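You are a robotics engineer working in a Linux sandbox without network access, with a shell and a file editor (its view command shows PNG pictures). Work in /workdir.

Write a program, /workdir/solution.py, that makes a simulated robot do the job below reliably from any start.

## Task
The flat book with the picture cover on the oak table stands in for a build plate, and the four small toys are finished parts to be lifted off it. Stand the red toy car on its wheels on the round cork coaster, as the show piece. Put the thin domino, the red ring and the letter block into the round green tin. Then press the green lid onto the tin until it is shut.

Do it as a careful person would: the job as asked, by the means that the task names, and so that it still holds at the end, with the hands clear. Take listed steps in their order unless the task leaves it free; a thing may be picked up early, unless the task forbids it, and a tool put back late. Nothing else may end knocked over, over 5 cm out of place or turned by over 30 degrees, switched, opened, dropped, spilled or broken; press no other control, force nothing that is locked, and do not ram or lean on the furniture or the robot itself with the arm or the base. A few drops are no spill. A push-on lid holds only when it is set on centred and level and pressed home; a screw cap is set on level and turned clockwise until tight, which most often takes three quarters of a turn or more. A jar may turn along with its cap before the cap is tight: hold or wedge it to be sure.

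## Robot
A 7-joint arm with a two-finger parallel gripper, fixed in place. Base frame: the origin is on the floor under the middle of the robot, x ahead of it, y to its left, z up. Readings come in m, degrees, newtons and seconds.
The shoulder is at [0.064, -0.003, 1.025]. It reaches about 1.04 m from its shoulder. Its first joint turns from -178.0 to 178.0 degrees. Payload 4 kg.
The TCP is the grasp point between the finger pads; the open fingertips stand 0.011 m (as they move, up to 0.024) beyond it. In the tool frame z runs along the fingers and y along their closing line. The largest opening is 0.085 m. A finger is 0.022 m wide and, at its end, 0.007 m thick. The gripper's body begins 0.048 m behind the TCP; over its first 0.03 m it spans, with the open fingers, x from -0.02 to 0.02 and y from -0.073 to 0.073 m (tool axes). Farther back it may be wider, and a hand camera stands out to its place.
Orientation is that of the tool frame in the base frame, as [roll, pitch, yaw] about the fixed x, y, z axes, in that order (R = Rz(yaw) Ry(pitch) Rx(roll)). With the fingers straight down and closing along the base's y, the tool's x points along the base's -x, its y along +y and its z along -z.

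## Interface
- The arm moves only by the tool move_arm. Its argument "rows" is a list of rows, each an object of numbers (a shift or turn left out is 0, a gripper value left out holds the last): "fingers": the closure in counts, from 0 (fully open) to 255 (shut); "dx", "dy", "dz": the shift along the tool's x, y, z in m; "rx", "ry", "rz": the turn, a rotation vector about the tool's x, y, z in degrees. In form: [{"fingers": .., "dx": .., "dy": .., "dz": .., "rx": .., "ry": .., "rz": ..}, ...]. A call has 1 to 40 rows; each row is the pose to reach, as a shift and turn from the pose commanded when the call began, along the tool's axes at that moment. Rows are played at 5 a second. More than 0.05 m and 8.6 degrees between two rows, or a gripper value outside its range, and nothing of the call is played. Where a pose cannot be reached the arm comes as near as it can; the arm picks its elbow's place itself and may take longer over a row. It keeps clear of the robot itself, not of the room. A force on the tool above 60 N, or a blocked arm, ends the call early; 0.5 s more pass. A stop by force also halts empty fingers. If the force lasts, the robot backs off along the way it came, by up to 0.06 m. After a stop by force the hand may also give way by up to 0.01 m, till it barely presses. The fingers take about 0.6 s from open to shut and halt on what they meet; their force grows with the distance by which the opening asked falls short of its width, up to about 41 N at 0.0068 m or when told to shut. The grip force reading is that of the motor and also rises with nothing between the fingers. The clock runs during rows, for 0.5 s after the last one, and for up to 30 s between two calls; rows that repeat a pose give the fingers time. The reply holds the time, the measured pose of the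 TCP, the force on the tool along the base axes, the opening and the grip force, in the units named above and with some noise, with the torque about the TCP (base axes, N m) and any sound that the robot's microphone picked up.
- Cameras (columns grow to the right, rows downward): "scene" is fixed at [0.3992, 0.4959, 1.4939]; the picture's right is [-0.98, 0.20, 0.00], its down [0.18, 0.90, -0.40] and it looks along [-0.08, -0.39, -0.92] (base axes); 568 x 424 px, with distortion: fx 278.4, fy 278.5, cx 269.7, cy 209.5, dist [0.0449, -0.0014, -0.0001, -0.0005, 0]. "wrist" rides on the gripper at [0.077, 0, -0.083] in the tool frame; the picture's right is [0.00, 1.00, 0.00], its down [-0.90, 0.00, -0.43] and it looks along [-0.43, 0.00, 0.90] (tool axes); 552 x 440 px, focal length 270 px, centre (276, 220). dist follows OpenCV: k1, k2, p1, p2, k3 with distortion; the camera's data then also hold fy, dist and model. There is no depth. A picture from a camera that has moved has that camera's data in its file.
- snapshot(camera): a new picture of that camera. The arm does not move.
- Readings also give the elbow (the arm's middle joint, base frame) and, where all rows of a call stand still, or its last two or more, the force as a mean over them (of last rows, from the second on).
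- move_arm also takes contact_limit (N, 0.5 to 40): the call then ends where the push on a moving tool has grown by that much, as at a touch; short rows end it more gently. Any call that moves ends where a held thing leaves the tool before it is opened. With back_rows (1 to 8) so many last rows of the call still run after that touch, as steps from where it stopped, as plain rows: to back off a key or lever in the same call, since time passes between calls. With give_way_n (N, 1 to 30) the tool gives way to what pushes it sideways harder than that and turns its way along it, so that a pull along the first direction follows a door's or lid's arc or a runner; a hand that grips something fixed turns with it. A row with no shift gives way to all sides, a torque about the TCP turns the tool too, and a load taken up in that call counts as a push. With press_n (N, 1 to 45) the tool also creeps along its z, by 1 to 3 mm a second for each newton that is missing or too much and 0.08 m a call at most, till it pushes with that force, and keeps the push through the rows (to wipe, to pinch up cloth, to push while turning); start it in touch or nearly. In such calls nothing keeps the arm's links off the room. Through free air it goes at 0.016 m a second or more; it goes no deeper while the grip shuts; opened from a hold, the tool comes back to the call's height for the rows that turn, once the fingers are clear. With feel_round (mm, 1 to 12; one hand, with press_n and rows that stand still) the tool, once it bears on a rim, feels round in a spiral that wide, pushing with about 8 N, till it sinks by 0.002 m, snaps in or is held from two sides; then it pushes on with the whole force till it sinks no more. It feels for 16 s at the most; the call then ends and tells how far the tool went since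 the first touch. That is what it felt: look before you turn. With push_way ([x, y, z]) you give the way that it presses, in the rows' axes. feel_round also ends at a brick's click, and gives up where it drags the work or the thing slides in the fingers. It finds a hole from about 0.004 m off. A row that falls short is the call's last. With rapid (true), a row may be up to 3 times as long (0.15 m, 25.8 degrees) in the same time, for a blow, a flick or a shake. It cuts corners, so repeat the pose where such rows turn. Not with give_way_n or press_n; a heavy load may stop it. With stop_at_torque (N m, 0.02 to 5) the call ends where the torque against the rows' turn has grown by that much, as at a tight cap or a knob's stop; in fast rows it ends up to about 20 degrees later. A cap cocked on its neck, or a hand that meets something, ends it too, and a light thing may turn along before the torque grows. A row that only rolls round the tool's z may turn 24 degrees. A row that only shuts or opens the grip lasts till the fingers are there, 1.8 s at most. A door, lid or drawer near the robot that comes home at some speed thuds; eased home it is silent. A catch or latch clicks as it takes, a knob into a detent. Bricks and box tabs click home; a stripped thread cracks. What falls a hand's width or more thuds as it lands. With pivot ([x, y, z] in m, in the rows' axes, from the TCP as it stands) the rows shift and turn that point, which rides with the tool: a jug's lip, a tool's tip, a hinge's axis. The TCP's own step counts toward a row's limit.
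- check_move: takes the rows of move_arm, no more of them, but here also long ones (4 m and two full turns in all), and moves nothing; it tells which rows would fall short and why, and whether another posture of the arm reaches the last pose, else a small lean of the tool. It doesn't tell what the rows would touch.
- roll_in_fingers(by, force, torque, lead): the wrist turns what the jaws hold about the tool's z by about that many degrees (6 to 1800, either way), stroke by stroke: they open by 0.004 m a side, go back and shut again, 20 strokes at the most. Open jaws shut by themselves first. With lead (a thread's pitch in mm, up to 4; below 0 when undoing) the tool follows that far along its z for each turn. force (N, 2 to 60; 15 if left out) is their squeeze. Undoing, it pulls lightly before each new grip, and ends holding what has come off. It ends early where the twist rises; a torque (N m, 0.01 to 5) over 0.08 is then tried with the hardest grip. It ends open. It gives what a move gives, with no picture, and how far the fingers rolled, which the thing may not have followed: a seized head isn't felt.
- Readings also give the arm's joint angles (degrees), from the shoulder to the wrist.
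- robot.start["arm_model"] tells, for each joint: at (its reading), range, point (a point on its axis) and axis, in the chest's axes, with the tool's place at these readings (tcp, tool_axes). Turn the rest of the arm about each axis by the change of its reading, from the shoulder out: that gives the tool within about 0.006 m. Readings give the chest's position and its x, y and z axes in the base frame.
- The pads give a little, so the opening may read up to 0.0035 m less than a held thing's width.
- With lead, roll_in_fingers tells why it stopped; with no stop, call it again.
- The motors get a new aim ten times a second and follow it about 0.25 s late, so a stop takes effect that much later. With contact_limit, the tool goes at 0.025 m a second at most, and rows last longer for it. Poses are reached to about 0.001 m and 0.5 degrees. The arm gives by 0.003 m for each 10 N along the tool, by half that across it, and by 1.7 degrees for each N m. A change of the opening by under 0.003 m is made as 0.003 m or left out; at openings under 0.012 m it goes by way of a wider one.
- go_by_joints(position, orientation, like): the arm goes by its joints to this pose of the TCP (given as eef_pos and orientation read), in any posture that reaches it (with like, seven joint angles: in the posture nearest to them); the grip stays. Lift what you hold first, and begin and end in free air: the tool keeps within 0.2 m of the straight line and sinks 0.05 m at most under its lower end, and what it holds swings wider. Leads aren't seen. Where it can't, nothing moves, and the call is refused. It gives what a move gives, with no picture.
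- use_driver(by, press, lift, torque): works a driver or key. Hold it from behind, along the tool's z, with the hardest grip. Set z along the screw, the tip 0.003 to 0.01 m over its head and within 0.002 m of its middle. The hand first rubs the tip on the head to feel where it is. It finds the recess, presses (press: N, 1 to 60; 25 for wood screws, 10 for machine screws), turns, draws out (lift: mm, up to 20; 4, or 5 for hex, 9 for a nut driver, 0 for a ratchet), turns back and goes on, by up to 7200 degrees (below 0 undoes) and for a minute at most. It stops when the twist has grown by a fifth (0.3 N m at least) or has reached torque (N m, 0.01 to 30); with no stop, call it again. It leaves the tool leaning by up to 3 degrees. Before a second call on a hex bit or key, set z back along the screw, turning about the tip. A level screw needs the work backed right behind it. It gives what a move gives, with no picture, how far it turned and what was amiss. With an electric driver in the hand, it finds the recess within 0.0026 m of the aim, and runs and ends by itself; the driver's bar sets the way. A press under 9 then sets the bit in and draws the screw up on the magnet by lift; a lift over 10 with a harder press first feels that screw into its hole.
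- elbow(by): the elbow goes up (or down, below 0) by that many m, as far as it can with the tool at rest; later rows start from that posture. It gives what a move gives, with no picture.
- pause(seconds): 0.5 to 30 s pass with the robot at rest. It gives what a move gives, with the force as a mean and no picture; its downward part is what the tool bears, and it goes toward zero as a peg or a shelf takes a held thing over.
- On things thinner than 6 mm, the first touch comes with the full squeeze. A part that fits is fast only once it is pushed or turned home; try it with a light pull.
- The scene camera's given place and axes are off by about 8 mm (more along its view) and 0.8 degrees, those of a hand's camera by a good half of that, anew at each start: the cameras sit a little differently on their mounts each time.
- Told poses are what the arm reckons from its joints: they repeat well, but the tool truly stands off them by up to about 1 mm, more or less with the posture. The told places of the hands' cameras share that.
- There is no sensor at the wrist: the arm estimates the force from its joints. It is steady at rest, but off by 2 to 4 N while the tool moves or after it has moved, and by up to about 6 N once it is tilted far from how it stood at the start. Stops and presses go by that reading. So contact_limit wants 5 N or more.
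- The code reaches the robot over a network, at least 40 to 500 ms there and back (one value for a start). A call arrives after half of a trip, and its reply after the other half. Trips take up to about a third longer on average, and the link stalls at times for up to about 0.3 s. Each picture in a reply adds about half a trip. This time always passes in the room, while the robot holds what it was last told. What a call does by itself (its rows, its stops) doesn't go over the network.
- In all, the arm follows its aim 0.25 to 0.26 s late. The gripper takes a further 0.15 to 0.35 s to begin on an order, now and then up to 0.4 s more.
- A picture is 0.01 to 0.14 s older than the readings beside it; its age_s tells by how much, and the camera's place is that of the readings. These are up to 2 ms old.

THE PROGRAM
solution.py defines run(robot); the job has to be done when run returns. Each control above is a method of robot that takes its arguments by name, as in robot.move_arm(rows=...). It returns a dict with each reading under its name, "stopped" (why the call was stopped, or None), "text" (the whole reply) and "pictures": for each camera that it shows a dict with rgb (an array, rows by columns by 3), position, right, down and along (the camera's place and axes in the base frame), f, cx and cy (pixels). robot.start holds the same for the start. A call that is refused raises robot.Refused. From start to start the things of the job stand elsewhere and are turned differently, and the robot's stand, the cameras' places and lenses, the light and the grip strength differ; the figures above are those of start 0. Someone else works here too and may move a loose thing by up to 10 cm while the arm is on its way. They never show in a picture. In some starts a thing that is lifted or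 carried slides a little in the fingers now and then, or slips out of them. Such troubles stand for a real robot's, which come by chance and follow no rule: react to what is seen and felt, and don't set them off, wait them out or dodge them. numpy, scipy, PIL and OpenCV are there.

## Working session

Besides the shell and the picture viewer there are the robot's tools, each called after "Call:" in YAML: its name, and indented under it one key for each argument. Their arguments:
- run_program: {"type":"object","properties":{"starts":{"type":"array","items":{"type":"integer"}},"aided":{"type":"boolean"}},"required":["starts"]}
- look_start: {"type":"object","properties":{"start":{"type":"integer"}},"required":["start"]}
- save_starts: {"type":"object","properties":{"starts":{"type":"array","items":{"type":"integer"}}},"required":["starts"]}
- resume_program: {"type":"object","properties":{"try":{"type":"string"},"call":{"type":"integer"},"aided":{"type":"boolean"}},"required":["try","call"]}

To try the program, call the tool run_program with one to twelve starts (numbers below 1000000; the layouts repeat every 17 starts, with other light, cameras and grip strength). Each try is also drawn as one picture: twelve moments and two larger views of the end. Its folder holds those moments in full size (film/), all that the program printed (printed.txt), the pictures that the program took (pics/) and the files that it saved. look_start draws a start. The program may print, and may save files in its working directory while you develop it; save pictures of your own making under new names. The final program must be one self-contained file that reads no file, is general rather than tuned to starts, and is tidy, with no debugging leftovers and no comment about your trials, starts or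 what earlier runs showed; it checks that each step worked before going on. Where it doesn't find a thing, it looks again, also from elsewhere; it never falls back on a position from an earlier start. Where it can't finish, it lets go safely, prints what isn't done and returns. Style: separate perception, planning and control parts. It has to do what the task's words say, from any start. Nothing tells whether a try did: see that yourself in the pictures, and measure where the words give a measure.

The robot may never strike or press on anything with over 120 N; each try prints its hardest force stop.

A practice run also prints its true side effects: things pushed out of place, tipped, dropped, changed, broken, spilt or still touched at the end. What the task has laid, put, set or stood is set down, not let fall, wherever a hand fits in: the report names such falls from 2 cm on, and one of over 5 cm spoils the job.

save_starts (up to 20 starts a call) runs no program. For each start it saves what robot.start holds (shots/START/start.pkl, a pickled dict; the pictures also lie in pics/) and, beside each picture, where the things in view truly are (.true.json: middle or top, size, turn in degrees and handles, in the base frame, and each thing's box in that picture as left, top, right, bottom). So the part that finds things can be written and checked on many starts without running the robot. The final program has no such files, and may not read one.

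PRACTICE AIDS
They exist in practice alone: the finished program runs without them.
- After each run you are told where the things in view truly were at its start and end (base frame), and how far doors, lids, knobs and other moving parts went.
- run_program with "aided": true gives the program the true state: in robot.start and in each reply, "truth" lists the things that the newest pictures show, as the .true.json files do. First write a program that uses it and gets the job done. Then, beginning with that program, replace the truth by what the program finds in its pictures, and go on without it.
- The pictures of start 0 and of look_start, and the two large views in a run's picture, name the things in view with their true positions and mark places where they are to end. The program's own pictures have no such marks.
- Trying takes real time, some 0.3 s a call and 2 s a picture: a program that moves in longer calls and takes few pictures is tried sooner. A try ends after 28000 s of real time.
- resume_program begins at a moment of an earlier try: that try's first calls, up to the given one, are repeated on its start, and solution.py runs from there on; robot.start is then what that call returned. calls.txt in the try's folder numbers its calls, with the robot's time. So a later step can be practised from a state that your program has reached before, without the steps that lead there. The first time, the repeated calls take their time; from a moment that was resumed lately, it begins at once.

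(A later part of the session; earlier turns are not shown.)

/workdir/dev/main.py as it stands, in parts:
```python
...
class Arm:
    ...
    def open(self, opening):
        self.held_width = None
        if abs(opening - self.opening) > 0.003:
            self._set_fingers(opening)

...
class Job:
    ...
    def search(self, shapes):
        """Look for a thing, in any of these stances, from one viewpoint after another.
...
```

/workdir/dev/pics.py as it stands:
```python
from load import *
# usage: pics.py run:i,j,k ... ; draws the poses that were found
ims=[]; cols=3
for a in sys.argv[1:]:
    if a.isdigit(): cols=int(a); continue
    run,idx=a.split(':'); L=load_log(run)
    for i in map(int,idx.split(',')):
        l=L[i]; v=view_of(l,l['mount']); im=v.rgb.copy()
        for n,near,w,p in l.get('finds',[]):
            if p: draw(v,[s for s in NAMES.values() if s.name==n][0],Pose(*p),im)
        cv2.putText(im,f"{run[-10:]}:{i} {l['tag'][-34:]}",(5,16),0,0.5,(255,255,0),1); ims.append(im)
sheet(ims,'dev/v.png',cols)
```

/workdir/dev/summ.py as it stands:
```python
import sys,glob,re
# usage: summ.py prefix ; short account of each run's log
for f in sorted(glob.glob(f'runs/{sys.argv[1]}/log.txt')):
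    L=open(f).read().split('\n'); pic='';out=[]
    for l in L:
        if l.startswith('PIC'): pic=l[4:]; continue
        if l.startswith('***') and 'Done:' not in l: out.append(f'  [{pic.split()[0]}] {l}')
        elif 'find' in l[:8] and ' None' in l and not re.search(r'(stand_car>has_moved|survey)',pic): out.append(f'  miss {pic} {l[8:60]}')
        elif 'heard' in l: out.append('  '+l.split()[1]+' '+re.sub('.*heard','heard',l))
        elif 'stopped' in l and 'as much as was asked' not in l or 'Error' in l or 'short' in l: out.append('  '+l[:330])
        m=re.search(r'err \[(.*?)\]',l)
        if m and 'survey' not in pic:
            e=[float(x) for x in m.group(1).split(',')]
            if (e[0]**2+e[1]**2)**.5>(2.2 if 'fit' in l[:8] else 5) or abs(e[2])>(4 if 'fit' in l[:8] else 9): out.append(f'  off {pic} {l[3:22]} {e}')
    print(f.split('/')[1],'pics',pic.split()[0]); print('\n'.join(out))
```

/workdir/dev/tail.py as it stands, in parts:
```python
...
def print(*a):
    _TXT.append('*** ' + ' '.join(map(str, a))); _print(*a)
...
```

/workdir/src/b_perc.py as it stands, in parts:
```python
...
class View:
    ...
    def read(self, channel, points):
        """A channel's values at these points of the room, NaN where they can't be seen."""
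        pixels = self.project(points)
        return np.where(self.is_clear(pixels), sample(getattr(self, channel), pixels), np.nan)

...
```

Call:
run_program:
  starts: [114,115,116,117,118,119,120,121,122,123,124,125]
  aided: false

```text
start 114: the program ran to its end; ended at 320 s after 174 calls; force stops 0; side effects: none; picture: runs/034_start114/film.png
truly, at the start (base frame, m): toy car middle [0.48, 0.275, 0.811], turned 90.0 degrees; coaster middle [0.433, 0.513, 0.763], turned -41.0 degrees; red ring middle [0.575, 0.36, 0.786], turned 90.0 degrees; games tin middle [0.505, -0.072, 0.802], turned -53.0 degrees; letter block middle [0.575, 0.24, 0.792], turned 90.0 degrees; domino middle [0.48, 0.385, 0.779], turned 90.0 degrees; rear axle of the toy car middle [0.48, 0.239, 0.791], turned to -0.0 degrees (shut 0.0, open 360.0); front axle of the toy car middle [0.48, 0.311, 0.791], turned to -0.0 degrees (shut 0.0, open 360.0); book middle [0.53, 0.31, 0.767], turned 90.0 degrees
truly, at the end (base frame, m): toy car middle [0.434, 0.512, 0.802], turned 99.0 degrees; coaster middle [0.433, 0.513, 0.763], turned -41.0 degrees; games tin middle [0.506, -0.072, 0.802], turned -53.0 degrees; lid middle [0.506, -0.072, 0.848], turned 72.0 degrees; book middle [0.53, 0.31, 0.767], turned 90.0 degrees; teaspoon middle [0.74, -0.09, 0.767], turned 170.0 degrees
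truly, parts that move: rear axle of the toy car turns from 0 (shut) to 360 (open) degrees: -0 at the start, -0 to 1.1 on the way, 0.3 at the end; front axle of the toy car turns from 0 (shut) to 360 (open) degrees: -0 at the start, -0 to 1 on the way, 0.2 at the end; right table drawer slides from 0 (shut) to 330 (open) mm: 0 at the start, 0 to 0 on the way, 0 at the end; left table drawer slides from 0 (shut) to 330 (open) mm: 0 at the start, 0 to 0 on the way, 0 at the end
Setback: the thing slipped out of the fingers.
Setback: the thing slipped out of the fingers.
Done: the car stands on the coaster, and the toys are in the shut tin.
The domino slipped from the fingers and lies where it fell.

start 115: the program ran to its end; ended at 274 s after 146 calls; force stops 0; side effects: none; picture: runs/034_start115/film.png
truly, at the start (base frame, m): toy car middle [0.38, 0.225, 0.811], turned 90.0 degrees; coaster middle [0.455, 0.659, 0.763], turned 29.0 degrees; red ring middle [0.475, 0.31, 0.786], turned 90.0 degrees; games tin middle [0.453, 0.018, 0.802], turned 2.0 degrees; letter block middle [0.475, 0.19, 0.792], turned 90.0 degrees; domino middle [0.38, 0.335, 0.779], turned 90.0 degrees; teaspoon middle [0.64, -0.14, 0.767], turned 170.0 degrees; mug middle [0.65, -0.26, 0.807], turned -120.0 degrees; mug middle [0.65, -0.42, 0.807], turned -70.0 degrees; right table drawer middle [0.46, -0.1, 0.65], slid to 0.0 (shut 0.0, open 0.33); lid middle [0.67, 0.06, 0.777], turned 90.0 degrees
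truly, at the end (base frame, m): toy car middle [0.456, 0.658, 0.802], turned 79.0 degrees; coaster middle [0.455, 0.659, 0.763], turned 29.0 degrees; games tin middle [0.453, 0.018, 0.802], turned 2.0 degrees; lid middle [0.453, 0.018, 0.848], turned 87.0 degrees; book middle [0.43, 0.26, 0.767], turned 90.0 degrees; teaspoon middle [0.64, -0.14, 0.767], turned 170.0 degrees
truly, parts that move: right table drawer slides from 0 (shut) to 330 (open) mm: 0 at the start, 0 to 0 on the way, 0 at the end; kettle lid turns from 0 (shut) to 82 (open) degrees: -0 at the start, -0 to -0 on the way, -0 at the end; rear axle of the toy car turns from 0 (shut) to 360 (open) degrees: -0 at the start, -11.9 to -0 on the way, -11.9 at the end; front axle of the toy car turns from 0 (shut) to 360 (open) degrees: -0 at the start, -8.1 to 0.4 on the way, -8.1 at the end; remote power key slides from 0 (shut) to 2 (open) mm: -0 at the start, -0 to -0 on the way, -0 at the end; remote louder key slides from 0 (shut) to 2 (open) mm: -0 at the start, -0 to -0 on the way, -0 at the end; remote channel key slides from 0 (shut) to 2 (open) mm: -0 at the start, -0 to -0 on the way, -0 at the end; left table drawer slides from 0 (shut) to 330 (open) mm: 0 at the start, 0 to 0 on the way, 0 at the end
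Done: the car stands on the coaster, and the toys are in the shut tin.

start 116: the program ran to its end; ended at 363 s after 170 calls; force stops 0; side effects: none; picture: runs/034_start116/film.png
truly, at the start (base frame, m): toy car middle [0.48, 0.225, 0.811], turned 90.0 degrees; coaster middle [0.562, 0.661, 0.763], turned -102.0 degrees; red ring middle [0.575, 0.31, 0.786], turned 90.0 degrees; games tin middle [0.471, -0.077, 0.802], turned 20.0 degrees; letter block middle [0.575, 0.19, 0.792], turned 90.0 degrees; domino middle [0.48, 0.335, 0.779], turned 90.0 degrees; front axle of the toy car middle [0.48, 0.261, 0.791], turned to -0.0 degrees (shut 0.0, open 360.0); rear axle of the toy car middle [0.48, 0.189, 0.791], turned to -0.0 degrees (shut 0.0, open 360.0); book middle [0.53, 0.26, 0.767], turned 90.0 degrees
truly, at the end (base frame, m): toy car middle [0.562, 0.66, 0.802], turned 60.0 degrees; coaster middle [0.562, 0.661, 0.763], turned -102.0 degrees; games tin middle [0.472, -0.077, 0.802], turned 20.0 degrees; lid middle [0.472, -0.077, 0.848], turned 75.0 degrees; book middle [0.53, 0.26, 0.767], turned 90.0 degrees
truly, parts that move: front axle of the toy car turns from 0 (shut) to 360 (open) degrees: -0 at the start, -10.9 to 1.9 on the way, -9.6 at the end; rear axle of the toy car turns from 0 (shut) to 360 (open) degrees: -0 at the start, -13.6 to 1.1 on the way, -8.9 at the end; remote power key slides from 0 (shut) to 2 (open) mm: -0 at the start, -0 to -0 on the way, -0 at the end; right table drawer slides from 0 (shut) to 330 (open) mm: 0 at the start, 0 to 0 on the way, 0 at the end; left table drawer slides from 0 (shut) to 330 (open) mm: 0 at the start, 0 to 0 on the way, 0 at the end; remote louder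 key slides from 0 (shut) to 2 (open) mm: -0 at the start, -0 to -0 on the way, -0 at the end; remote channel key slides from 0 (shut) to 2 (open) mm: -0 at the start, -0 to -0 on the way, -0 at the end; remote quieter key slides from 0 (shut) to 2 (open) mm: -0 at the start, -0 to -0 on the way, -0 at the end
Done: the car stands on the coaster, and the toys are in the shut tin.

start 117: the program ran to its end; ended at 286 s after 144 calls; force stops 0; side effects: none; picture: runs/034_start117/film.png
truly, at the start (base frame, m): toy car middle [0.43, 0.275, 0.811], turned 90.0 degrees; coaster middle [0.499, 0.69, 0.763], turned 121.0 degrees; red ring middle [0.525, 0.36, 0.786], turned 90.0 degrees; games tin middle [0.427, -0.013, 0.802], turned 4.0 degrees; letter block middle [0.525, 0.24, 0.792], turned 90.0 degrees; domino middle [0.43, 0.385, 0.779], turned 90.0 degrees; front axle of the toy car middle [0.43, 0.311, 0.791], turned to -0.0 degrees (shut 0.0, open 360.0); rear axle of the toy car middle [0.43, 0.239, 0.791], turned to -0.0 degrees (shut 0.0, open 360.0); book middle [0.48, 0.31, 0.767], turned 90.0 degrees
truly, at the end (base frame, m): toy car middle [0.499, 0.691, 0.802], turned 71.0 degrees; coaster middle [0.499, 0.69, 0.763], turned 121.0 degrees; games tin middle [0.428, -0.013, 0.802], turned 4.0 degrees; lid middle [0.428, -0.013, 0.848], turned 78.0 degrees; book middle [0.48, 0.31, 0.767], turned 90.0 degrees; teaspoon middle [0.69, -0.09, 0.767], turned 170.0 degrees
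truly, parts that move: front axle of the toy car turns from 0 (shut) to 360 (open) degrees: -0 at the start, -0 to 8.8 on the way, 8.8 at the end; rear axle of the toy car turns from 0 (shut) to 360 (open) degrees: -0 at the start, -0 to 9.8 on the way, 9.8 at the end; remote power key slides from 0 (shut) to 2 (open) mm: -0 at the start, -0 to -0 on the way, -0 at the end; remote louder key slides from 0 (shut) to 2 (open) mm: -0 at the start, -0 to -0 on the way, -0 at the end; right table drawer slides from 0 (shut) to 330 (open) mm: 0 at the start, 0 to 0 on the way, 0 at the end; left table drawer slides from 0 (shut) to 330 (open) mm: 0 at the start, 0 to 0 on the way, 0 at the end; remote channel key slides from 0 (shut) to 2 (open) mm: -0 at the start, -0 to -0 on the way, -0 at the end; remote quieter key slides from 0 (shut) to 2 (open) mm: -0 at the start, -0 to -0 on the way, -0 at the end
Done: the car stands on the coaster, and the toys are in the shut tin.

start 118: the program ran to its end; ended at 346 s after 184 calls; force stops 0; side effects: none; picture: runs/034_start118/film.png
truly, at the start (base frame, m): toy car middle [0.48, 0.275, 0.811], turned 90.0 degrees; coaster middle [0.714, 0.499, 0.763], turned -142.0 degrees; red ring middle [0.575, 0.36, 0.786], turned 90.0 degrees; games tin middle [0.482, -0.152, 0.802], turned -1.0 degrees; letter block middle [0.575, 0.24, 0.792], turned 90.0 degrees; domino middle [0.48, 0.385, 0.779], turned 90.0 degrees; rear axle of the toy car middle [0.48, 0.239, 0.791], turned to -0.0 degrees (shut 0.0, open 360.0)
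truly, at the end (base frame, m): toy car middle [0.713, 0.499, 0.802], turned 48.0 degrees; coaster middle [0.714, 0.499, 0.763], turned -142.0 degrees; games tin middle [0.483, -0.152, 0.802], turned -1.0 degrees; book middle [0.53, 0.31, 0.767], turned 90.0 degrees; lid middle [0.483, -0.152, 0.848], turned 61.0 degrees; teaspoon middle [0.74, -0.09, 0.767], turned 170.0 degrees
truly, parts that move: rear axle of the toy car turns from 0 (shut) to 360 (open) degrees: -0 at the start, -0 to 0.9 on the way, 0.8 at the end; front axle of the toy car turns from 0 (shut) to 360 (open) degrees: -0 at the start, -0 to 0.5 on the way, 0.1 at the end; remote power key slides from 0 (shut) to 2 (open) mm: -0 at the start, -0 to -0 on the way, -0 at the end; remote louder key slides from 0 (shut) to 2 (open) mm: -0 at the start, -0 to -0 on the way, -0 at the end; remote quieter key slides from 0 (shut) to 2 (open) mm: -0 at the start, -0 to -0 on the way, -0 at the end; remote channel key slides from 0 (shut) to 2 (open) mm: -0 at the start, -0 to -0 on the way, -0 at the end; remote mute key slides from 0 (shut) to 2 (open) mm: -0 at the start, -0 to -0 on the way, -0 at the end; right table drawer slides from 0 (shut) to 330 (open) mm: 0 at the start, 0 to 0 on the way, 0 at the end
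Setback: the thing slipped out of the fingers.
Setback: the thing slipped out of the fingers.
Done: the car stands on the coaster, and the toys are in the shut tin.

start 119: the program ran to its end; ended at 280 s after 146 calls; force stops 0; side effects: none; picture: runs/034_start119/film.png
truly, at the start (base frame, m): toy car middle [0.43, 0.225, 0.811], turned 90.0 degrees; coaster middle [0.432, 0.455, 0.763], turned 23.0 degrees; red ring middle [0.525, 0.31, 0.786], turned 90.0 degrees; games tin middle [0.417, -0.192, 0.802], turned 161.0 degrees; letter block middle [0.525, 0.19, 0.792], turned 90.0 degrees; domino middle [0.43, 0.335, 0.779], turned 90.0 degrees; front axle of the toy car middle [0.43, 0.261, 0.791], turned to -0.0 degrees (shut 0.0, open 360.0); rear axle of the toy car middle [0.43, 0.189, 0.791], turned to -0.0 degrees (shut 0.0, open 360.0)
truly, at the end (base frame, m): toy car middle [0.432, 0.453, 0.802], turned 95.0 degrees; coaster middle [0.432, 0.455, 0.763], turned 23.0 degrees; games tin middle [0.417, -0.192, 0.802], turned 161.0 degrees; book middle [0.48, 0.26, 0.767], turned 90.0 degrees; lid middle [0.417, -0.192, 0.848], turned 56.0 degrees; rear axle of the toy car middle [0.435, 0.417, 0.782], turned to -9.0 degrees (shut 0.0, open 360.0); teaspoon middle [0.69, -0.14, 0.767], turned 170.0 degrees
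truly, parts that move: front axle of the toy car turns from 0 (shut) to 360 (open) degrees: -0 at the start, -5.8 to 0.3 on the way, -5.8 at the end; rear axle of the toy car turns from 0 (shut) to 360 (open) degrees: -0 at the start, -9 to 0.6 on the way, -9 at the end; remote power key slides from 0 (shut) to 2 (open) mm: -0 at the start, -0 to -0 on the way, -0 at the end; remote louder key slides from 0 (shut) to 2 (open) mm: -0 at the start, -0 to -0 on the way, -0 at the end; left table drawer slides from 0 (shut) to 330 (open) mm: 0 at the start, 0 to 0 on the way, 0 at the end; remote quieter key slides from 0 (shut) to 2 (open) mm: -0 at the start, -0 to -0 on the way, -0 at the end; remote channel key slides from 0 (shut) to 2 (open) mm: -0 at the start, -0 to -0 on the way, -0 at the end; remote mute key slides from 0 (shut) to 2 (open) mm: -0 at the start, -0 to -0 on the way, -0 at the end
Done: the car stands on the coaster, and the toys are in the shut tin.

start 120: the program ran to its end; ended at 313 s after 180 calls; force stops 0; side effects: none; picture: runs/034_start120/film.png
truly, at the start (base frame, m): toy car middle [0.38, 0.225, 0.811], turned 90.0 degrees; coaster middle [0.463, 0.464, 0.763], turned 130.0 degrees; red ring middle [0.475, 0.31, 0.786], turned 90.0 degrees; games tin middle [0.405, -0.222, 0.802], turned -120.0 degrees; letter block middle [0.475, 0.19, 0.792], turned 90.0 degrees; domino middle [0.38, 0.335, 0.779], turned 90.0 degrees; rear axle of the toy car middle [0.38, 0.189, 0.791], turned to -0.0 degrees (shut 0.0, open 360.0); front axle of the toy car middle [0.38, 0.261, 0.791], turned to -0.0 degrees (shut 0.0, open 360.0); book middle [0.43, 0.26, 0.767], turned 90.0 degrees
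truly, at the end (base frame, m): toy car middle [0.464, 0.466, 0.802], turned 94.0 degrees; coaster middle [0.463, 0.464, 0.763], turned 130.0 degrees; games tin middle [0.406, -0.222, 0.802], turned -120.0 degrees; book middle [0.43, 0.26, 0.767], turned 90.0 degrees; teaspoon middle [0.64, -0.14, 0.767], turned 170.0 degrees; rear axle of the toy car middle [0.467, 0.431, 0.782], turned to 8.9 degrees (shut 0.0, open 360.0)
truly, parts that move: rear axle of the toy car turns from 0 (shut) to 360 (open) degrees: -0 at the start, -0 to 8.9 on the way, 8.9 at the end; front axle of the toy car turns from 0 (shut) to 360 (open) degrees: -0 at the start, -0 to 10.1 on the way, 10.1 at the end; kettle lid turns from 0 (shut) to 82 (open) degrees: -0 at the start, -0 to -0 on the way, -0 at the end; remote power key slides from 0 (shut) to 2 (open) mm: -0 at the start, -0 to -0 on the way, -0 at the end; remote louder key slides from 0 (shut) to 2 (open) mm: -0 at the start, -0 to -0 on the way, -0 at the end; remote channel key slides from 0 (shut) to 2 (open) mm: -0 at the start, -0 to -0 on the way, -0 at the end; remote quieter key slides from 0 (shut) to 2 (open) mm: -0 at the start, -0 to -0 on the way, -0 at the end; remote mute key slides from 0 (shut) to 2 (open) mm: -0 at the start, -0 to -0 on the way, -0 at the end
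Setback: the thing slipped out of the fingers.
Setback: the thing slipped out of the fingers.
Done: the car stands on the coaster, and the toys are in the shut tin.

start 121: the program ran to its end; ended at 337 s after 186 calls; force stops 0; side effects: none; picture: runs/034_start121/film.png
truly, at the start (base frame, m): toy car middle [0.48, 0.225, 0.811], turned 90.0 degrees; coaster middle [0.526, 0.604, 0.763], turned -99.0 degrees; red ring middle [0.575, 0.31, 0.786], turned 90.0 degrees; games tin middle [0.47, -0.155, 0.802], turned -29.0 degrees; letter block middle [0.575, 0.19, 0.792], turned 90.0 degrees; domino middle [0.48, 0.335, 0.779], turned 90.0 degrees; front axle of the toy car middle [0.48, 0.261, 0.791], turned to -0.0 degrees (shut 0.0, open 360.0); rear axle of the toy car middle [0.48, 0.189, 0.791], turned to -0.0 degrees (shut 0.0, open 360.0); book middle [0.53, 0.26, 0.767], turned 90.0 degrees
truly, at the end (base frame, m): toy car middle [0.526, 0.604, 0.802], turned 74.0 degrees; coaster middle [0.526, 0.604, 0.763], turned -99.0 degrees; games tin middle [0.47, -0.155, 0.802], turned -29.0 degrees; book middle [0.53, 0.26, 0.767], turned 90.0 degrees; lid middle [0.47, -0.155, 0.848], turned 66.0 degrees
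truly, parts that move: front axle of the toy car turns from 0 (shut) to 360 (open) degrees: -0 at the start, -14.3 to 0.6 on the way, -7.8 at the end; rear axle of the toy car turns from 0 (shut) to 360 (open) degrees: -0 at the start, -15 to 0.5 on the way, -14.2 at the end; remote power key slides from 0 (shut) to 2 (open) mm: -0 at the start, -0 to -0 on the way, -0 at the end; right table drawer slides from 0 (shut) to 330 (open) mm: 0 at the start, 0 to 0 on the way, 0 at the end; left table drawer slides from 0 (shut) to 330 (open) mm: 0 at the start, 0 to 0 on the way, 0 at the end; remote louder key slides from 0 (shut) to 2 (open) mm: -0 at the start, -0 to -0 on the way, -0 at the end; remote channel key slides from 0 (shut) to 2 (open) mm: -0 at the start, -0 to -0 on the way, -0 at the end; remote mute key slides from 0 (shut) to 2 (open) mm: -0 at the start, -0 to -0 on the way, -0 at the end
Setback: something is in the way over the coaster.
Done: the car stands on the coaster, and the toys are in the shut tin.

start 122: the program ran to its end; ended at 264 s after 143 calls; force stops 0; side effects: none; picture: runs/034_start122/film.png
truly, at the start (base frame, m): toy car middle [0.43, 0.275, 0.811], turned 90.0 degrees; coaster middle [0.418, 0.52, 0.763], turned 57.0 degrees; red ring middle [0.525, 0.36, 0.786], turned 90.0 degrees; games tin middle [0.423, -0.11, 0.802], turned -8.0 degrees; letter block middle [0.525, 0.24, 0.792], turned 90.0 degrees; domino middle [0.43, 0.385, 0.779], turned 90.0 degrees; mug middle [0.7, -0.21, 0.807], turned -120.0 degrees; teaspoon middle [0.69, -0.09, 0.767], turned 170.0 degrees; mug middle [0.7, -0.37, 0.807], turned -70.0 degrees
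truly, at the end (base frame, m): toy car middle [0.419, 0.517, 0.802], turned 101.0 degrees; coaster middle [0.418, 0.52, 0.763], turned 57.0 degrees; games tin middle [0.424, -0.11, 0.802], turned -8.0 degrees; lid middle [0.424, -0.11, 0.848], turned 64.0 degrees; book middle [0.48, 0.31, 0.767], turned 90.0 degrees; teaspoon middle [0.69, -0.09, 0.767], turned 170.0 degrees
truly, parts that move: kettle lid turns from 0 (shut) to 82 (open) degrees: -0 at the start, -0 to -0 on the way, -0 at the end; rear axle of the toy car turns from 0 (shut) to 360 (open) degrees: -0 at the start, -8.9 to -0 on the way, -8.9 at the end; front axle of the toy car turns from 0 (shut) to 360 (open) degrees: -0 at the start, -9.8 to -0 on the way, -9.8 at the end; remote power key slides from 0 (shut) to 2 (open) mm: -0 at the start, -0 to -0 on the way, -0 at the end; right table drawer slides from 0 (shut) to 330 (open) mm: 0 at the start, 0 to 0 on the way, 0 at the end; left table drawer slides from 0 (shut) to 330 (open) mm: 0 at the start, 0 to 0 on the way, 0 at the end
Done: the car stands on the coaster, and the toys are in the shut tin.

start 123: the program ran to its end; ended at 302 s after 163 calls; force stops 0; side effects: none; picture: runs/034_start123/film.png
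truly, at the start (base frame, m): toy car middle [0.43, 0.175, 0.811], turned 90.0 degrees; coaster middle [0.369, 0.448, 0.763], turned -171.0 degrees; red ring middle [0.525, 0.26, 0.786], turned 90.0 degrees; games tin middle [0.407, -0.068, 0.802], turned 105.0 degrees; letter block middle [0.525, 0.14, 0.792], turned 90.0 degrees; domino middle [0.43, 0.285, 0.779], turned 90.0 degrees; teaspoon middle [0.69, -0.19, 0.767], turned 170.0 degrees; mug middle [0.7, -0.31, 0.807], turned -120.0 degrees; right table drawer middle [0.51, -0.15, 0.65], slid to 0.0 (shut 0.0, open 0.33); rear axle of the toy car middle [0.43, 0.139, 0.791], turned to -0.0 degrees (shut 0.0, open 360.0)
truly, at the end (base frame, m): toy car middle [0.37, 0.448, 0.802], turned 100.0 degrees; coaster middle [0.369, 0.448, 0.763], turned -171.0 degrees; games tin middle [0.408, -0.068, 0.802], turned 105.0 degrees; book middle [0.48, 0.21, 0.767], turned 90.0 degrees; lid middle [0.409, -0.068, 0.847], turned 78.0 degrees
truly, parts that move: right table drawer slides from 0 (shut) to 330 (open) mm: 0 at the start, 0 to 0 on the way, 0 at the end; rear axle of the toy car turns from 0 (shut) to 360 (open) degrees: -0 at the start, -9.9 to 0.7 on the way, -9 at the end; front axle of the toy car turns from 0 (shut) to 360 (open) degrees: -0 at the start, -10 to 2.4 on the way, -9 at the end; remote power key slides from 0 (shut) to 2 (open) mm: -0 at the start, -0 to -0 on the way, -0 at the end; remote louder key slides from 0 (shut) to 2 (open) mm: -0 at the start, -0 to -0 on the way, -0 at the end; remote quieter key slides from 0 (shut) to 2 (open) mm: -0 at the start, -0 to -0 on the way, -0 at the end; remote channel key slides from 0 (shut) to 2 (open) mm: -0 at the start, -0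 to -0 on the way, -0 at the end; left table drawer slides from 0 (shut) to 330 (open) mm: 0 at the start, 0 to 0 on the way, 0 at the end
Done: the car stands on the coaster, and the toys are in the shut tin.

start 124: the program ran to its end; ended at 272 s after 145 calls; force stops 0; side effects: none; picture: runs/034_start124/film.png
truly, at the start (base frame, m): toy car middle [0.48, 0.225, 0.811], turned 90.0 degrees; coaster middle [0.72, 0.473, 0.763], turned -113.0 degrees; red ring middle [0.575, 0.31, 0.786], turned 90.0 degrees; games tin middle [0.497, -0.116, 0.802], turned -125.0 degrees; letter block middle [0.575, 0.19, 0.792], turned 90.0 degrees; domino middle [0.48, 0.335, 0.779], turned 90.0 degrees; rear axle of the toy car middle [0.48, 0.189, 0.791], turned to -0.0 degrees (shut 0.0, open 360.0); front axle of the toy car middle [0.48, 0.261, 0.791], turned to -0.0 degrees (shut 0.0, open 360.0); book middle [0.53, 0.26, 0.767], turned 90.0 degrees
truly, at the end (base frame, m): toy car middle [0.72, 0.474, 0.802], turned 51.0 degrees; coaster middle [0.72, 0.473, 0.763], turned -113.0 degrees; games tin middle [0.498, -0.116, 0.802], turned -125.0 degrees; book middle [0.53, 0.26, 0.767], turned 90.0 degrees; lid middle [0.498, -0.116, 0.848], turned 73.0 degrees
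truly, parts that move: rear axle of the toy car turns from 0 (shut) to 360 (open) degrees: -0 at the start, -0 to 9 on the way, 9 at the end; front axle of the toy car turns from 0 (shut) to 360 (open) degrees: -0 at the start, -0 to 9 on the way, 9 at the end; remote power key slides from 0 (shut) to 2 (open) mm: -0 at the start, -0 to -0 on the way, -0 at the end; remote louder key slides from 0 (shut) to 2 (open) mm: -0 at the start, -0 to -0 on the way, -0 at the end; right table drawer slides from 0 (shut) to 330 (open) mm: 0 at the start, 0 to 0 on the way, 0 at the end; left table drawer slides from 0 (shut) to 330 (open) mm: 0 at the start, 0 to 0 on the way, 0 at the end; remote quieter key slides from 0 (shut) to 2 (open) mm: -0 at the start, -0 to -0 on the way, -0 at the end; remote channel key slides from 0 (shut) to 2 (open) mm: -0 at the start, -0 to -0 on the way, -0 at the end
Done: the car stands on the coaster, and the toys are in the shut tin.

start 125: the program ran to its end; ended at 285 s after 156 calls; force stops 0; side effects: none; picture: runs/034_start125/film.png
truly, at the start (base frame, m): toy car middle [0.38, 0.275, 0.811], turned 90.0 degrees; coaster middle [0.332, 0.639, 0.763], turned -112.0 degrees; red ring middle [0.475, 0.36, 0.786], turned 90.0 degrees; games tin middle [0.362, -0.132, 0.802], turned -102.0 degrees; letter block middle [0.475, 0.24, 0.792], turned 90.0 degrees; domino middle [0.38, 0.385, 0.779], turned 90.0 degrees; teaspoon middle [0.64, -0.09, 0.767], turned 170.0 degrees; mug middle [0.65, -0.21, 0.807], turned -120.0 degrees
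truly, at the end (base frame, m): toy car middle [0.332, 0.641, 0.802], turned 106.0 degrees; coaster middle [0.332, 0.639, 0.763], turned -112.0 degrees; games tin middle [0.363, -0.132, 0.802], turned -102.0 degrees; book middle [0.43, 0.31, 0.767], turned 90.0 degrees; teaspoon middle [0.64, -0.09, 0.767], turned 170.0 degrees; lid middle [0.363, -0.132, 0.848], turned 56.0 degrees; tumbler middle [0.87, 0.07, 0.806], turned -90.0 degrees
truly, parts that move: kettle lid turns from 0 (shut) to 82 (open) degrees: -0 at the start, -0 to -0 on the way, -0 at the end; kettle switch turns from 0 (shut) to 14 (open) degrees: 0 at the start, 0 to 0 on the way, 0 at the end; rear axle of the toy car turns from 0 (shut) to 360 (open) degrees: -0 at the start, -0 to 8 on the way, 8 at the end; front axle of the toy car turns from 0 (shut) to 360 (open) degrees: -0 at the start, -0 to 9.9 on the way, 9.9 at the end; remote power key slides from 0 (shut) to 2 (open) mm: -0 at the start, -0 to -0 on the way, -0 at the end; right table drawer slides from 0 (shut) to 330 (open) mm: 0 at the start, 0 to 0 on the way, 0 at the end; left table drawer slides from 0 (shut) to 330 (open) mm: 0 at the start, 0 to 0 on the way, 0 at the end
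Setback: something is in the way of the fingers at the red ring.
Done: the car stands on the coaster, and the toys are in the shut tin.
```

```bash
cd /workdir && python dev/summ.py '034_*' | cut -c1-170 | grep -v 'heard: snap' | head -70; grep -B3 -A7 '\*\*\* Setback' runs/034_start114/log.txt | cut -c1-230 | tail -24
```

```text
034_start114 pics 43
   114.2 stow:domino>approach:tin>travel n23  p=[0.5138, 0.1587, 0.8909] h=41.6 t=0.1 F=[0.3, 1.3, -0.2] w=0.0 ['stopped in row 11: the held thing left the tool; the comm
  [14] *** Setback: the thing slipped out of the fingers.
  miss 15 is_stowed:domino>search>look_from tin None (0.1s)
  miss 18 stow:domino>pick:domino>measure:domino domino None (0.8s)
  miss 20 stow:domino>pick:domino>measure:domino domino None (0.8s)
  miss 23 stow:domino>pick:domino>take_hold:domino>has_moved:domino domino None (0.3s)
  miss 23 stow:domino>pick:domino>take_hold:domino>has_moved:domino domino None (0.8s)
   176.4 stow:domino>lower n6 contact_limit=8 p=[0.5503, -0.0804, 0.8023] h=-9.2 t=0.1 F=[0.2, 0.1, 0.7] w=0.0 ['stopped in row 6: the held thing left the tool; the comma
  [24] *** Setback: the thing slipped out of the fingers.
  miss 25 is_stowed:domino>search>look_from domino None (1.5s)
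  [43] *** The domino slipped from the fingers and lies where it fell.
034_start115 pics 35
034_start116 pics 40
  miss 15 stow:domino>approach:tin tin None (0.4s)
034_start117 pics 35
  miss 16 stow:domino>approach:tin tin None (0.1s)
034_start118 pics 43
  stow:domino>approach:tin>travel heard: thud', 'stopped in row 16: the held thing left the tool; the commanded pose is now the measured one']
  [14] *** Setback: the thing slipped out of the fingers.
  miss 15 is_stowed:domino>search>look_from tin None (0.2s)
  stow:block>approach:tin>travel heard: thud', 'stopped in row 11: the held thing left the tool; the commanded pose is now the measured one']
  [29] *** Setback: the thing slipped out of the fingers.
  miss 30 is_stowed:block>search>look_from tin None (0.2s)
034_start119 pics 33
034_start120 pics 43
   233.0 shut_tin>seat_lid>travel n5  p=[0.6715, 0.0603, 0.907] h=5.7 t=0.7 F=[-0.3, 1.0, 1.1] w=0.0 ['stopped in row 5: the held thing left the tool; the commanded pose 
  [30] *** Setback: the thing slipped out of the fingers.
   257.0 shut_tin>seat_lid>travel n5  p=[0.6713, 0.0603, 0.9055] h=5.6 t=0.6 F=[0.7, -0.4, 0.9] w=0.0 ['stopped in row 5: the held thing left the tool; the commanded pose
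  [35] *** Setback: the thing slipped out of the fingers.
034_start121 pics 43
  [12] *** Setback: something is in the way over the coaster.
  miss 13 car_is_standing>locate:car>search>look_from coaster None (0.1s)
  miss 15 stand_car>pick:car>measure:car>locate:car>search>look_from toy car None (0.6s)
034_start122 pics 34
  miss 16 is_stowed:domino>search>look_from domino None (1.5s)
034_start123 pics 40
034_start124 pics 35
  miss 16 is_stowed:domino>search>look_from domino None (1.3s)
  miss 27 is_stowed:block>search>look_from letter block None (0.5s)
034_start125 pics 37
  [18] *** Setback: something is in the way of the fingers at the red ring.
  miss 19 is_stowed:ring>search>look_from tin None (0.1s)
 109.9 stow:domino>pick:domino n5  p=[0.4797, 0.3847, 0.8298] h=89.8 t=0.2 F=[1.3, -0.4, -0.5] w=0.024 
 111.4 stow:domino>approach:tin>travel n4  p=[0.4795, 0.3845, 0.8882] h=89.8 t=0.2 F=[0.9, -0.4, -0.5] w=0.024 
 114.2 stow:domino>approach:tin>travel n23  p=[0.5138, 0.1587, 0.8909] h=41.6 t=0.1 F=[0.3, 1.3, -0.2] w=0.0 ['stopped in row 11: the held thing left the tool; the commanded pose is now the measured one']
*** Setback: the thing slipped out of the fingers.
 115.2 recover n2  p=[0.5137, 0.1592, 0.9044] h=41.7 t=0.1 F=[0.0, 0.0, 0.2] w=0.0 
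 116.9 is_stowed:domino n2  p=[0.5137, 0.1591, 0.9044] h=41.7 t=0.1 F=[0.0, -0.1, 0.2] w=0.0847 ['mean force: [0.01, -0.07, 0.28]']
 119.2 is_stowed:domino>search>look_from>reaches>travel n8  p=[0.4829, 0.1467, 0.8857] h=19.2 t=25.1 F=[0.7, 0.0, 1.4] w=0.0847 
PIC 15 is_stowed:domino>search>look_from
   find domino [0.5099, 0.1855, 0.7626] yaw 42.5 tilt 0.0 (1.2s)
   find tin None (0.1s)
 122.9 is_stowed:domino>locate:tin>search>look_from>reaches>travel n7  p=[0.4804, -0.0685, 0.9508] h=-9.3 t=19.9 F=[1.8, 0.4, 0.4] w=0.0847 
--
   find tin [0.5058, -0.0728, 0.7597] yaw 4.2 tilt 0.0 (0.1s)
 174.4 stow:domino n5  p=[0.5503, -0.08, 0.8231] h=-9.2 t=0.1 F=[0.6, -0.1, -0.7] w=0.0252 
 176.4 stow:domino>lower n6 contact_limit=8 p=[0.5503, -0.0804, 0.8023] h=-9.2 t=0.1 F=[0.2, 0.1, 0.7] w=0.0 ['stopped in row 6: the held thing left the tool; the commanded pose is now the measured one']
*** Setback: the thing slipped out of the fingers.
 178.2 recover n6  p=[0.5499, -0.0802, 0.9038] h=-9.2 t=0.2 F=[1.1, 0.5, -0.2] w=0.0 
 180.1 is_stowed:domino n2  p=[0.5499, -0.0803, 0.9035] h=-9.2 t=0.1 F=[1.0, 0.5, -0.2] w=0.0847 ['mean force: [1.05, 0.52, -0.13]']
 181.8 is_stowed:domino>search>look_from>reaches>travel n5  p=[0.5181, -0.0757, 0.8878] h=-9.2 t=24.9 F=[1.0, 0.3, -0.2] w=0.0847 
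PIC 25 is_stowed:domino>search>look_from
   find domino None (1.5s)
 186.1 is_stowed:domino>search:domino>look_from>reaches>travel n9  p=[0.4858, -0.1182, 0.9325] h=30.5 t=40.1 F=[0.3, -0.9, 0.6] w=0.0847 
PIC 26 is_stowed:domino>search:domino>look_from
```

View /workdir/runs/034_start120/film.png

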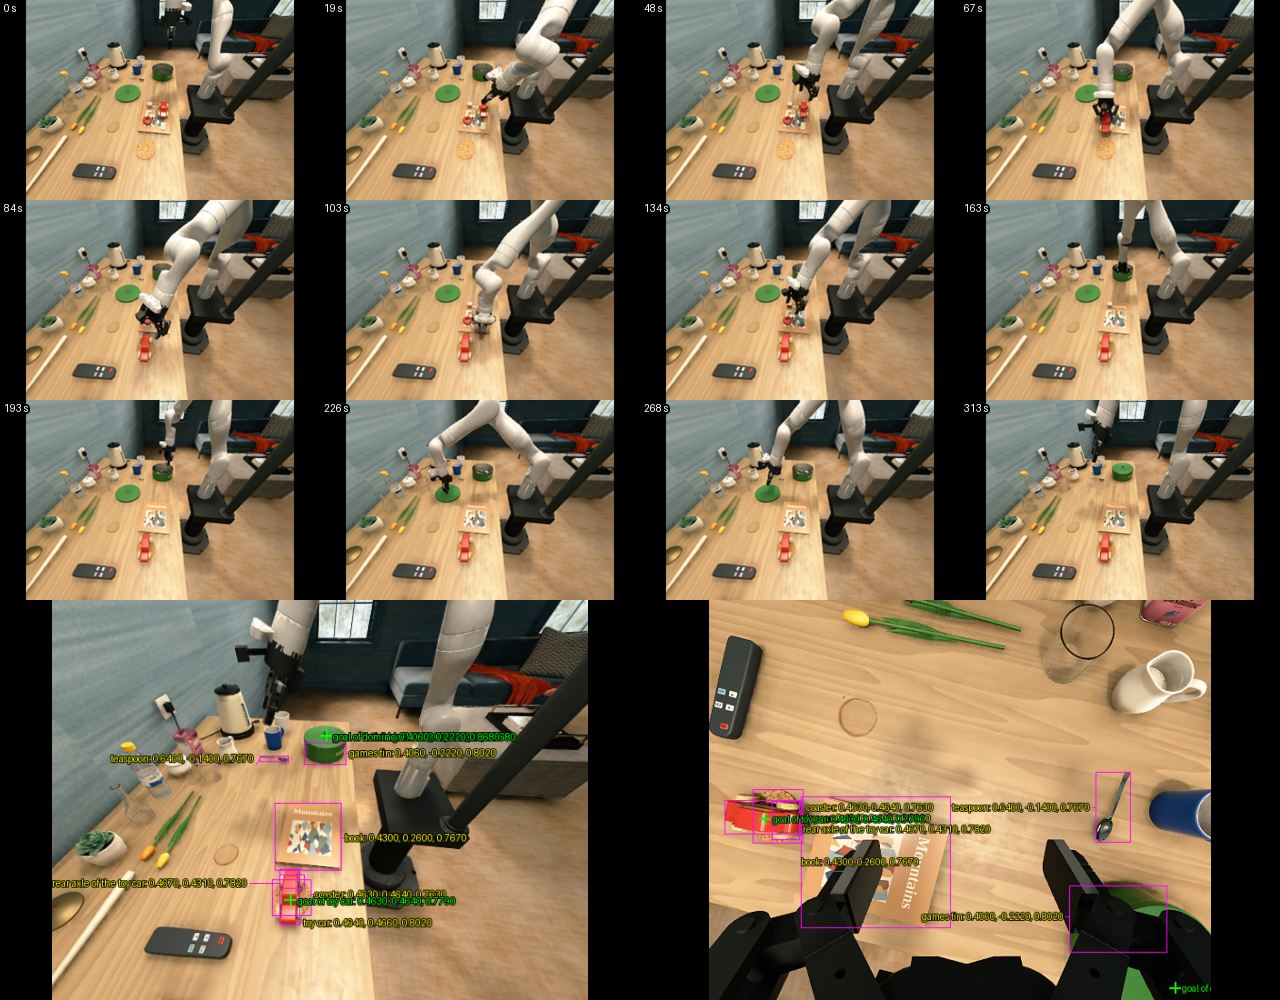

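```bash
cd /workdir && grep -B9 -A3 '\*\*\* Setback' runs/034_start125/log.txt | cut -c1-250; echo; grep -B14 -A1 '\*\*\* Setback' runs/034_start121/log.txt | cut -c1-200;  echo; grep -B8 -A1 'in the way of the fingers' runs/032_start110/log.txt | cut -c1-230; python dev/pics.py 4 034_start125:17,18,19,21 034_start121:10,11,12,15
```

```text
 135.7 stow:ring>pick:ring>measure:ring>travel n5  p=[0.4759, 0.3595, 0.8505] h=40.7 t=0.2 F=[0.3, 0.6, 0.7] w=0.0851 
PIC 18 stow:ring>pick:ring>measure:ring
   find red ring [0.475, 0.3591, 0.7754] yaw -0.8 tilt 0.0 (0.1s)
   fit2 red ring [0.4753, 0.3595, 0.7763] yaw 0.5 tilt 0.0 
 137.1 stow:ring>pick:ring n2  p=[0.4757, 0.3596, 0.8504] h=40.7 t=0.2 F=[0.2, 0.7, 0.7] w=0.0784 ['mean force: [0.22, 0.67, 0.73]']
 138.0 stow:ring>pick:ring>travel n2  p=[0.4751, 0.3591, 0.8483] h=41.2 t=0.3 F=[0.8, 0.9, 1.6] w=0.0784 
 140.6 stow:ring>pick:ring>take_hold:ring>straddle n10 contact_limit=8 p=[0.475, 0.3625, 0.8084] h=40.9 t=0.7 F=[-0.4, 0.1, 9.2] w=0.0795 
 142.5 stow:ring>pick:ring>take_hold:ring>straddle n12 contact_limit=5 p=[0.477, 0.3647, 0.8074] h=40.9 t=0.9 F=[0.0, 0.8, 1.3] w=0.0784 ["stopped in row 6: the force on the tool changed by as much as was asked; the commanded pose now lies on the row
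 143.7 stow:ring>pick:ring>take_hold:ring>straddle n3  p=[0.4756, 0.3588, 0.8138] h=40.9 t=0.2 F=[1.3, 0.3, 0.5] w=0.0784 
*** Setback: something is in the way of the fingers at the red ring.
 145.4 recover n6  p=[0.4756, 0.3594, 0.9041] h=40.9 t=0.2 F=[0.4, 0.9, 0.2] w=0.0784 
 146.8 is_stowed:ring n2  p=[0.4756, 0.3594, 0.9041] h=40.9 t=0.2 F=[0.4, 1.0, 0.1] w=0.0851 ['mean force: [0.4, 0.96, 0.12]']
 148.4 is_stowed:ring>search>look_from>reaches>travel n5  p=[0.45, 0.3378, 0.9016] h=40.9 t=24.9 F=[0.8, 1.6, 1.9] w=0.0851 

  77.1 stand_car>approach:coaster>travel n2  p=[0.4798, 0.2168, 0.872] h=89.7 t=34.5 F=[2.6, -1.3, 2.1] w=0.034 
  80.6 stand_car>approach:coaster>travel n14  p=[0.4917, 0.4901, 0.8737] h=74.5 t=35.2 F=[1.5, -2.2, 1.2] w=0.034 
  81.6 stand_car>approach:coaster>travel n2  p=[0.4928, 0.4904, 0.8647] h=74.5 t=35.1 F=[3.5, -0.7, 0.4] w=0.034 
PIC 11 stand_car>approach:coaster
   find coaster [0.5244, 0.6047, 0.76] yaw 13.7 tilt 0.0 (0.1s)
  84.0 stand_car>travel n7  p=[0.5205, 0.5967, 0.8604] h=74.5 t=35.0 F=[1.6, -0.4, 2.5] w=0.034 
  85.1 stand_car>travel n2  p=[0.5229, 0.5991, 0.8473] h=74.6 t=35.4 F=[0.0, -1.9, 9.2] w=0.034 
  86.1 stand_car>travel n2  p=[0.5233, 0.5986, 0.847] h=74.7 t=35.8 F=[0.3, -1.6, 17.7] w=0.034 
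  87.2 stand_car>travel n2  p=[0.5234, 0.5981, 0.8443] h=74.4 t=35.4 F=[-0.1, 0.7, 20.6] w=0.034 
PIC 12 stand_car>has_moved:coaster
   find coaster None (0.0s)
   find coaster None (0.1s)
  88.5 stand_car>lower n2  p=[0.5231, 0.5966, 0.8439] h=74.5 t=35.3 F=[0.4, 1.7, 19.9] w=0.034 
  89.9 stand_car>lower n5 contact_limit=8 p=[0.523, 0.5962, 0.8348] h=74.5 t=34.9 F=[0.8, 0.8, 1.6] w=0.034 ["stopped in row 4: the force on the tool changed by as much as was asked; the commanded pos
*** Setback: something is in the way over the coaster.
  91.8 recover n6  p=[0.523, 0.5964, 0.8548] h=74.5 t=34.9 F=[1.2, -1.5, 0.5] w=0.034 

PIC 31 stow:ring>pick:ring>measure:ring
   find red ring [0.4512, 0.1123, 0.7602] yaw 1.4 tilt 0.0 err [-0.8, -0.7, 0.2] tyaw 60.0 ttilt 0 (0.1s)
   fit2 red ring [0.4512, 0.1124, 0.7603] yaw 1.2 tilt 0.0  err [-0.8, -0.6, 0.3] tyaw 60.0 ttilt 0
 244.4 stow:ring>pick:ring n2  p=[0.4516, 0.1125, 0.8371] h=16.0 t=0.1 F=[-1.6, -0.3, 0.2] w=0.0784 ['mean force: [-1.55, -0.26, 0.2]']
 245.4 stow:ring>pick:ring>travel n2  p=[0.4515, 0.1123, 0.8318] h=16.0 t=0.1 F=[-1.0, -0.4, 1.2] w=0.0784 
 248.0 stow:ring>pick:ring>take_hold:ring>straddle n10 contact_limit=8 p=[0.4514, 0.1127, 0.7885] h=16.1 t=0.2 F=[-1.6, -1.5, 2.4] w=0.0784 
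 249.5 stow:ring>pick:ring>take_hold:ring>straddle n8 contact_limit=5 p=[0.4517, 0.1128, 0.7884] h=16.1 t=0.3 F=[-0.5, -1.7, 2.0] w=0.0784 ["stopped in row 4: the force on the tool changed by as much as was asked; the commanded po
 250.7 stow:ring>pick:ring>take_hold:ring>straddle n3  p=[0.4507, 0.1127, 0.7944] h=16.2 t=0.4 F=[-0.7, -0.2, -1.2] w=0.0784 
*** Setback: something is in the way of the fingers at the red ring.
 252.5 recover n6  p=[0.4503, 0.1128, 0.9043] h=16.2 t=0.4 F=[-0.1, 0.4, -0.5] w=0.0784 
```

View /workdir/dev/v.png

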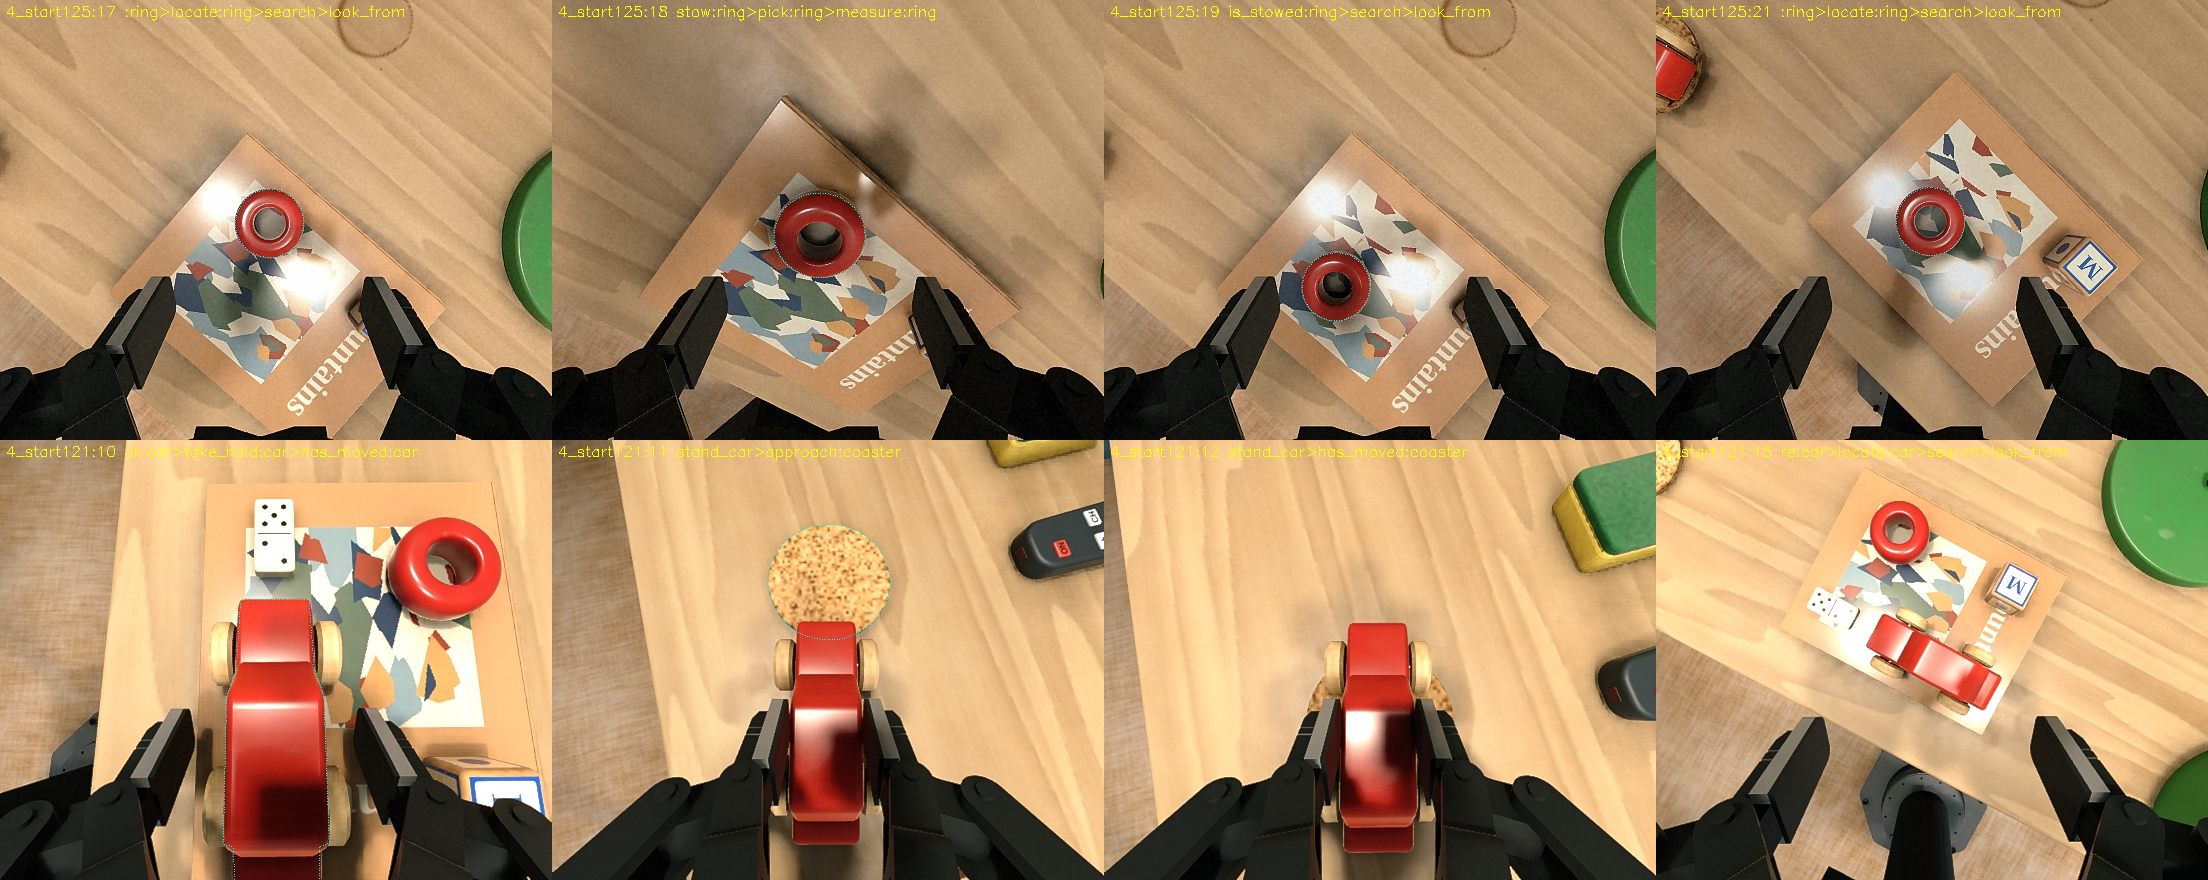

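```bash
cd /workdir && cat > dev/slides.py <<'E'
import glob,re,sys
import numpy as np
def P(s): return [float(x) for x in re.search(r'p=\[(.*?)\]',s).group(1).split(',')]
def W(s): return float(re.search(r' w=([\d.]+)',s).group(1))
def F(s): return [float(x) for x in re.search(r'F=\[(.*?)\]',s).group(1).split(',')]
from collections import defaultdict
R=defaultdict(list)
for f in sorted(glob.glob('runs/*/log.txt')):
    if int(f[5:8])<int(sys.argv[1]): continue
    L=[l for l in open(f).read().split('\n') if ' p=[' in l]
    for i,l in enumerate(L):
        m=re.search(r'take_hold:(\w+) n2',l)
        if m and W(l)>0.01:
            for k in range(i+1,len(L)):
                if 'release' in L[k] or 'recover' in L[k] or 'press_lid' in L[k]: break
            e=L[k-1]
            R[m.group(1)].append((f[5:-8],float(re.search(r' t=([\d.]+)',l).group(1)),W(l),W(e),round(1000*(P(e)[2]-P(l)[2])),'left' in e,e.split()[1][-14:],max(F(x)[2] for x in L[i:k]),round(P(l)[2],3)))
for n,rows in R.items():
    ok=[r for r in rows if not r[5] and 'lower' in r[6]]
    med=np.median([r[4] for r in ok]); print(n,len(rows),'slips',sum(r[5] for r in rows),'median dz',med)
    print('   slides',[(r[0][-8:],round(r[1]),r[3],round(r[4]-med),r[7]) for r in ok if abs(r[4]-med)>4 and abs(r[8]-np.median([q[8] for q in rows]))<0.008])
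    if n=='car':
        print('   slips',[(r[0][-8:],round(r[1])) for r in rows if r[5]]); print('   leans',np.histogram([r[1] for r in rows],[0,22,28,33,38,43,60])[0])
E
python dev/slides.py 15
```

```text
car 36 slips 0 median dz -9.0
   slides [('start112', 40, 0.0339, 24, 1.3), ('start115', 35, 0.0357, 11, 3.6), ('start121', 34, 0.034, 22, 20.6)]
   slips []
   leans [ 0 10  2  6  7 11]
domino 36 slips 6 median dz -11.0
   slides []
ring 33 slips 1 median dz -11.0
   slides [('start119', 0, 0.0573, 5, 1.4)]
block 34 slips 1 median dz -11.0
   slides [('_start54', 0, 0.034, 15, 0.8), ('_start62', 25, 0.0339, 15, 2.6)]
lid 34 slips 2 median dz 72.0
   slides []
```

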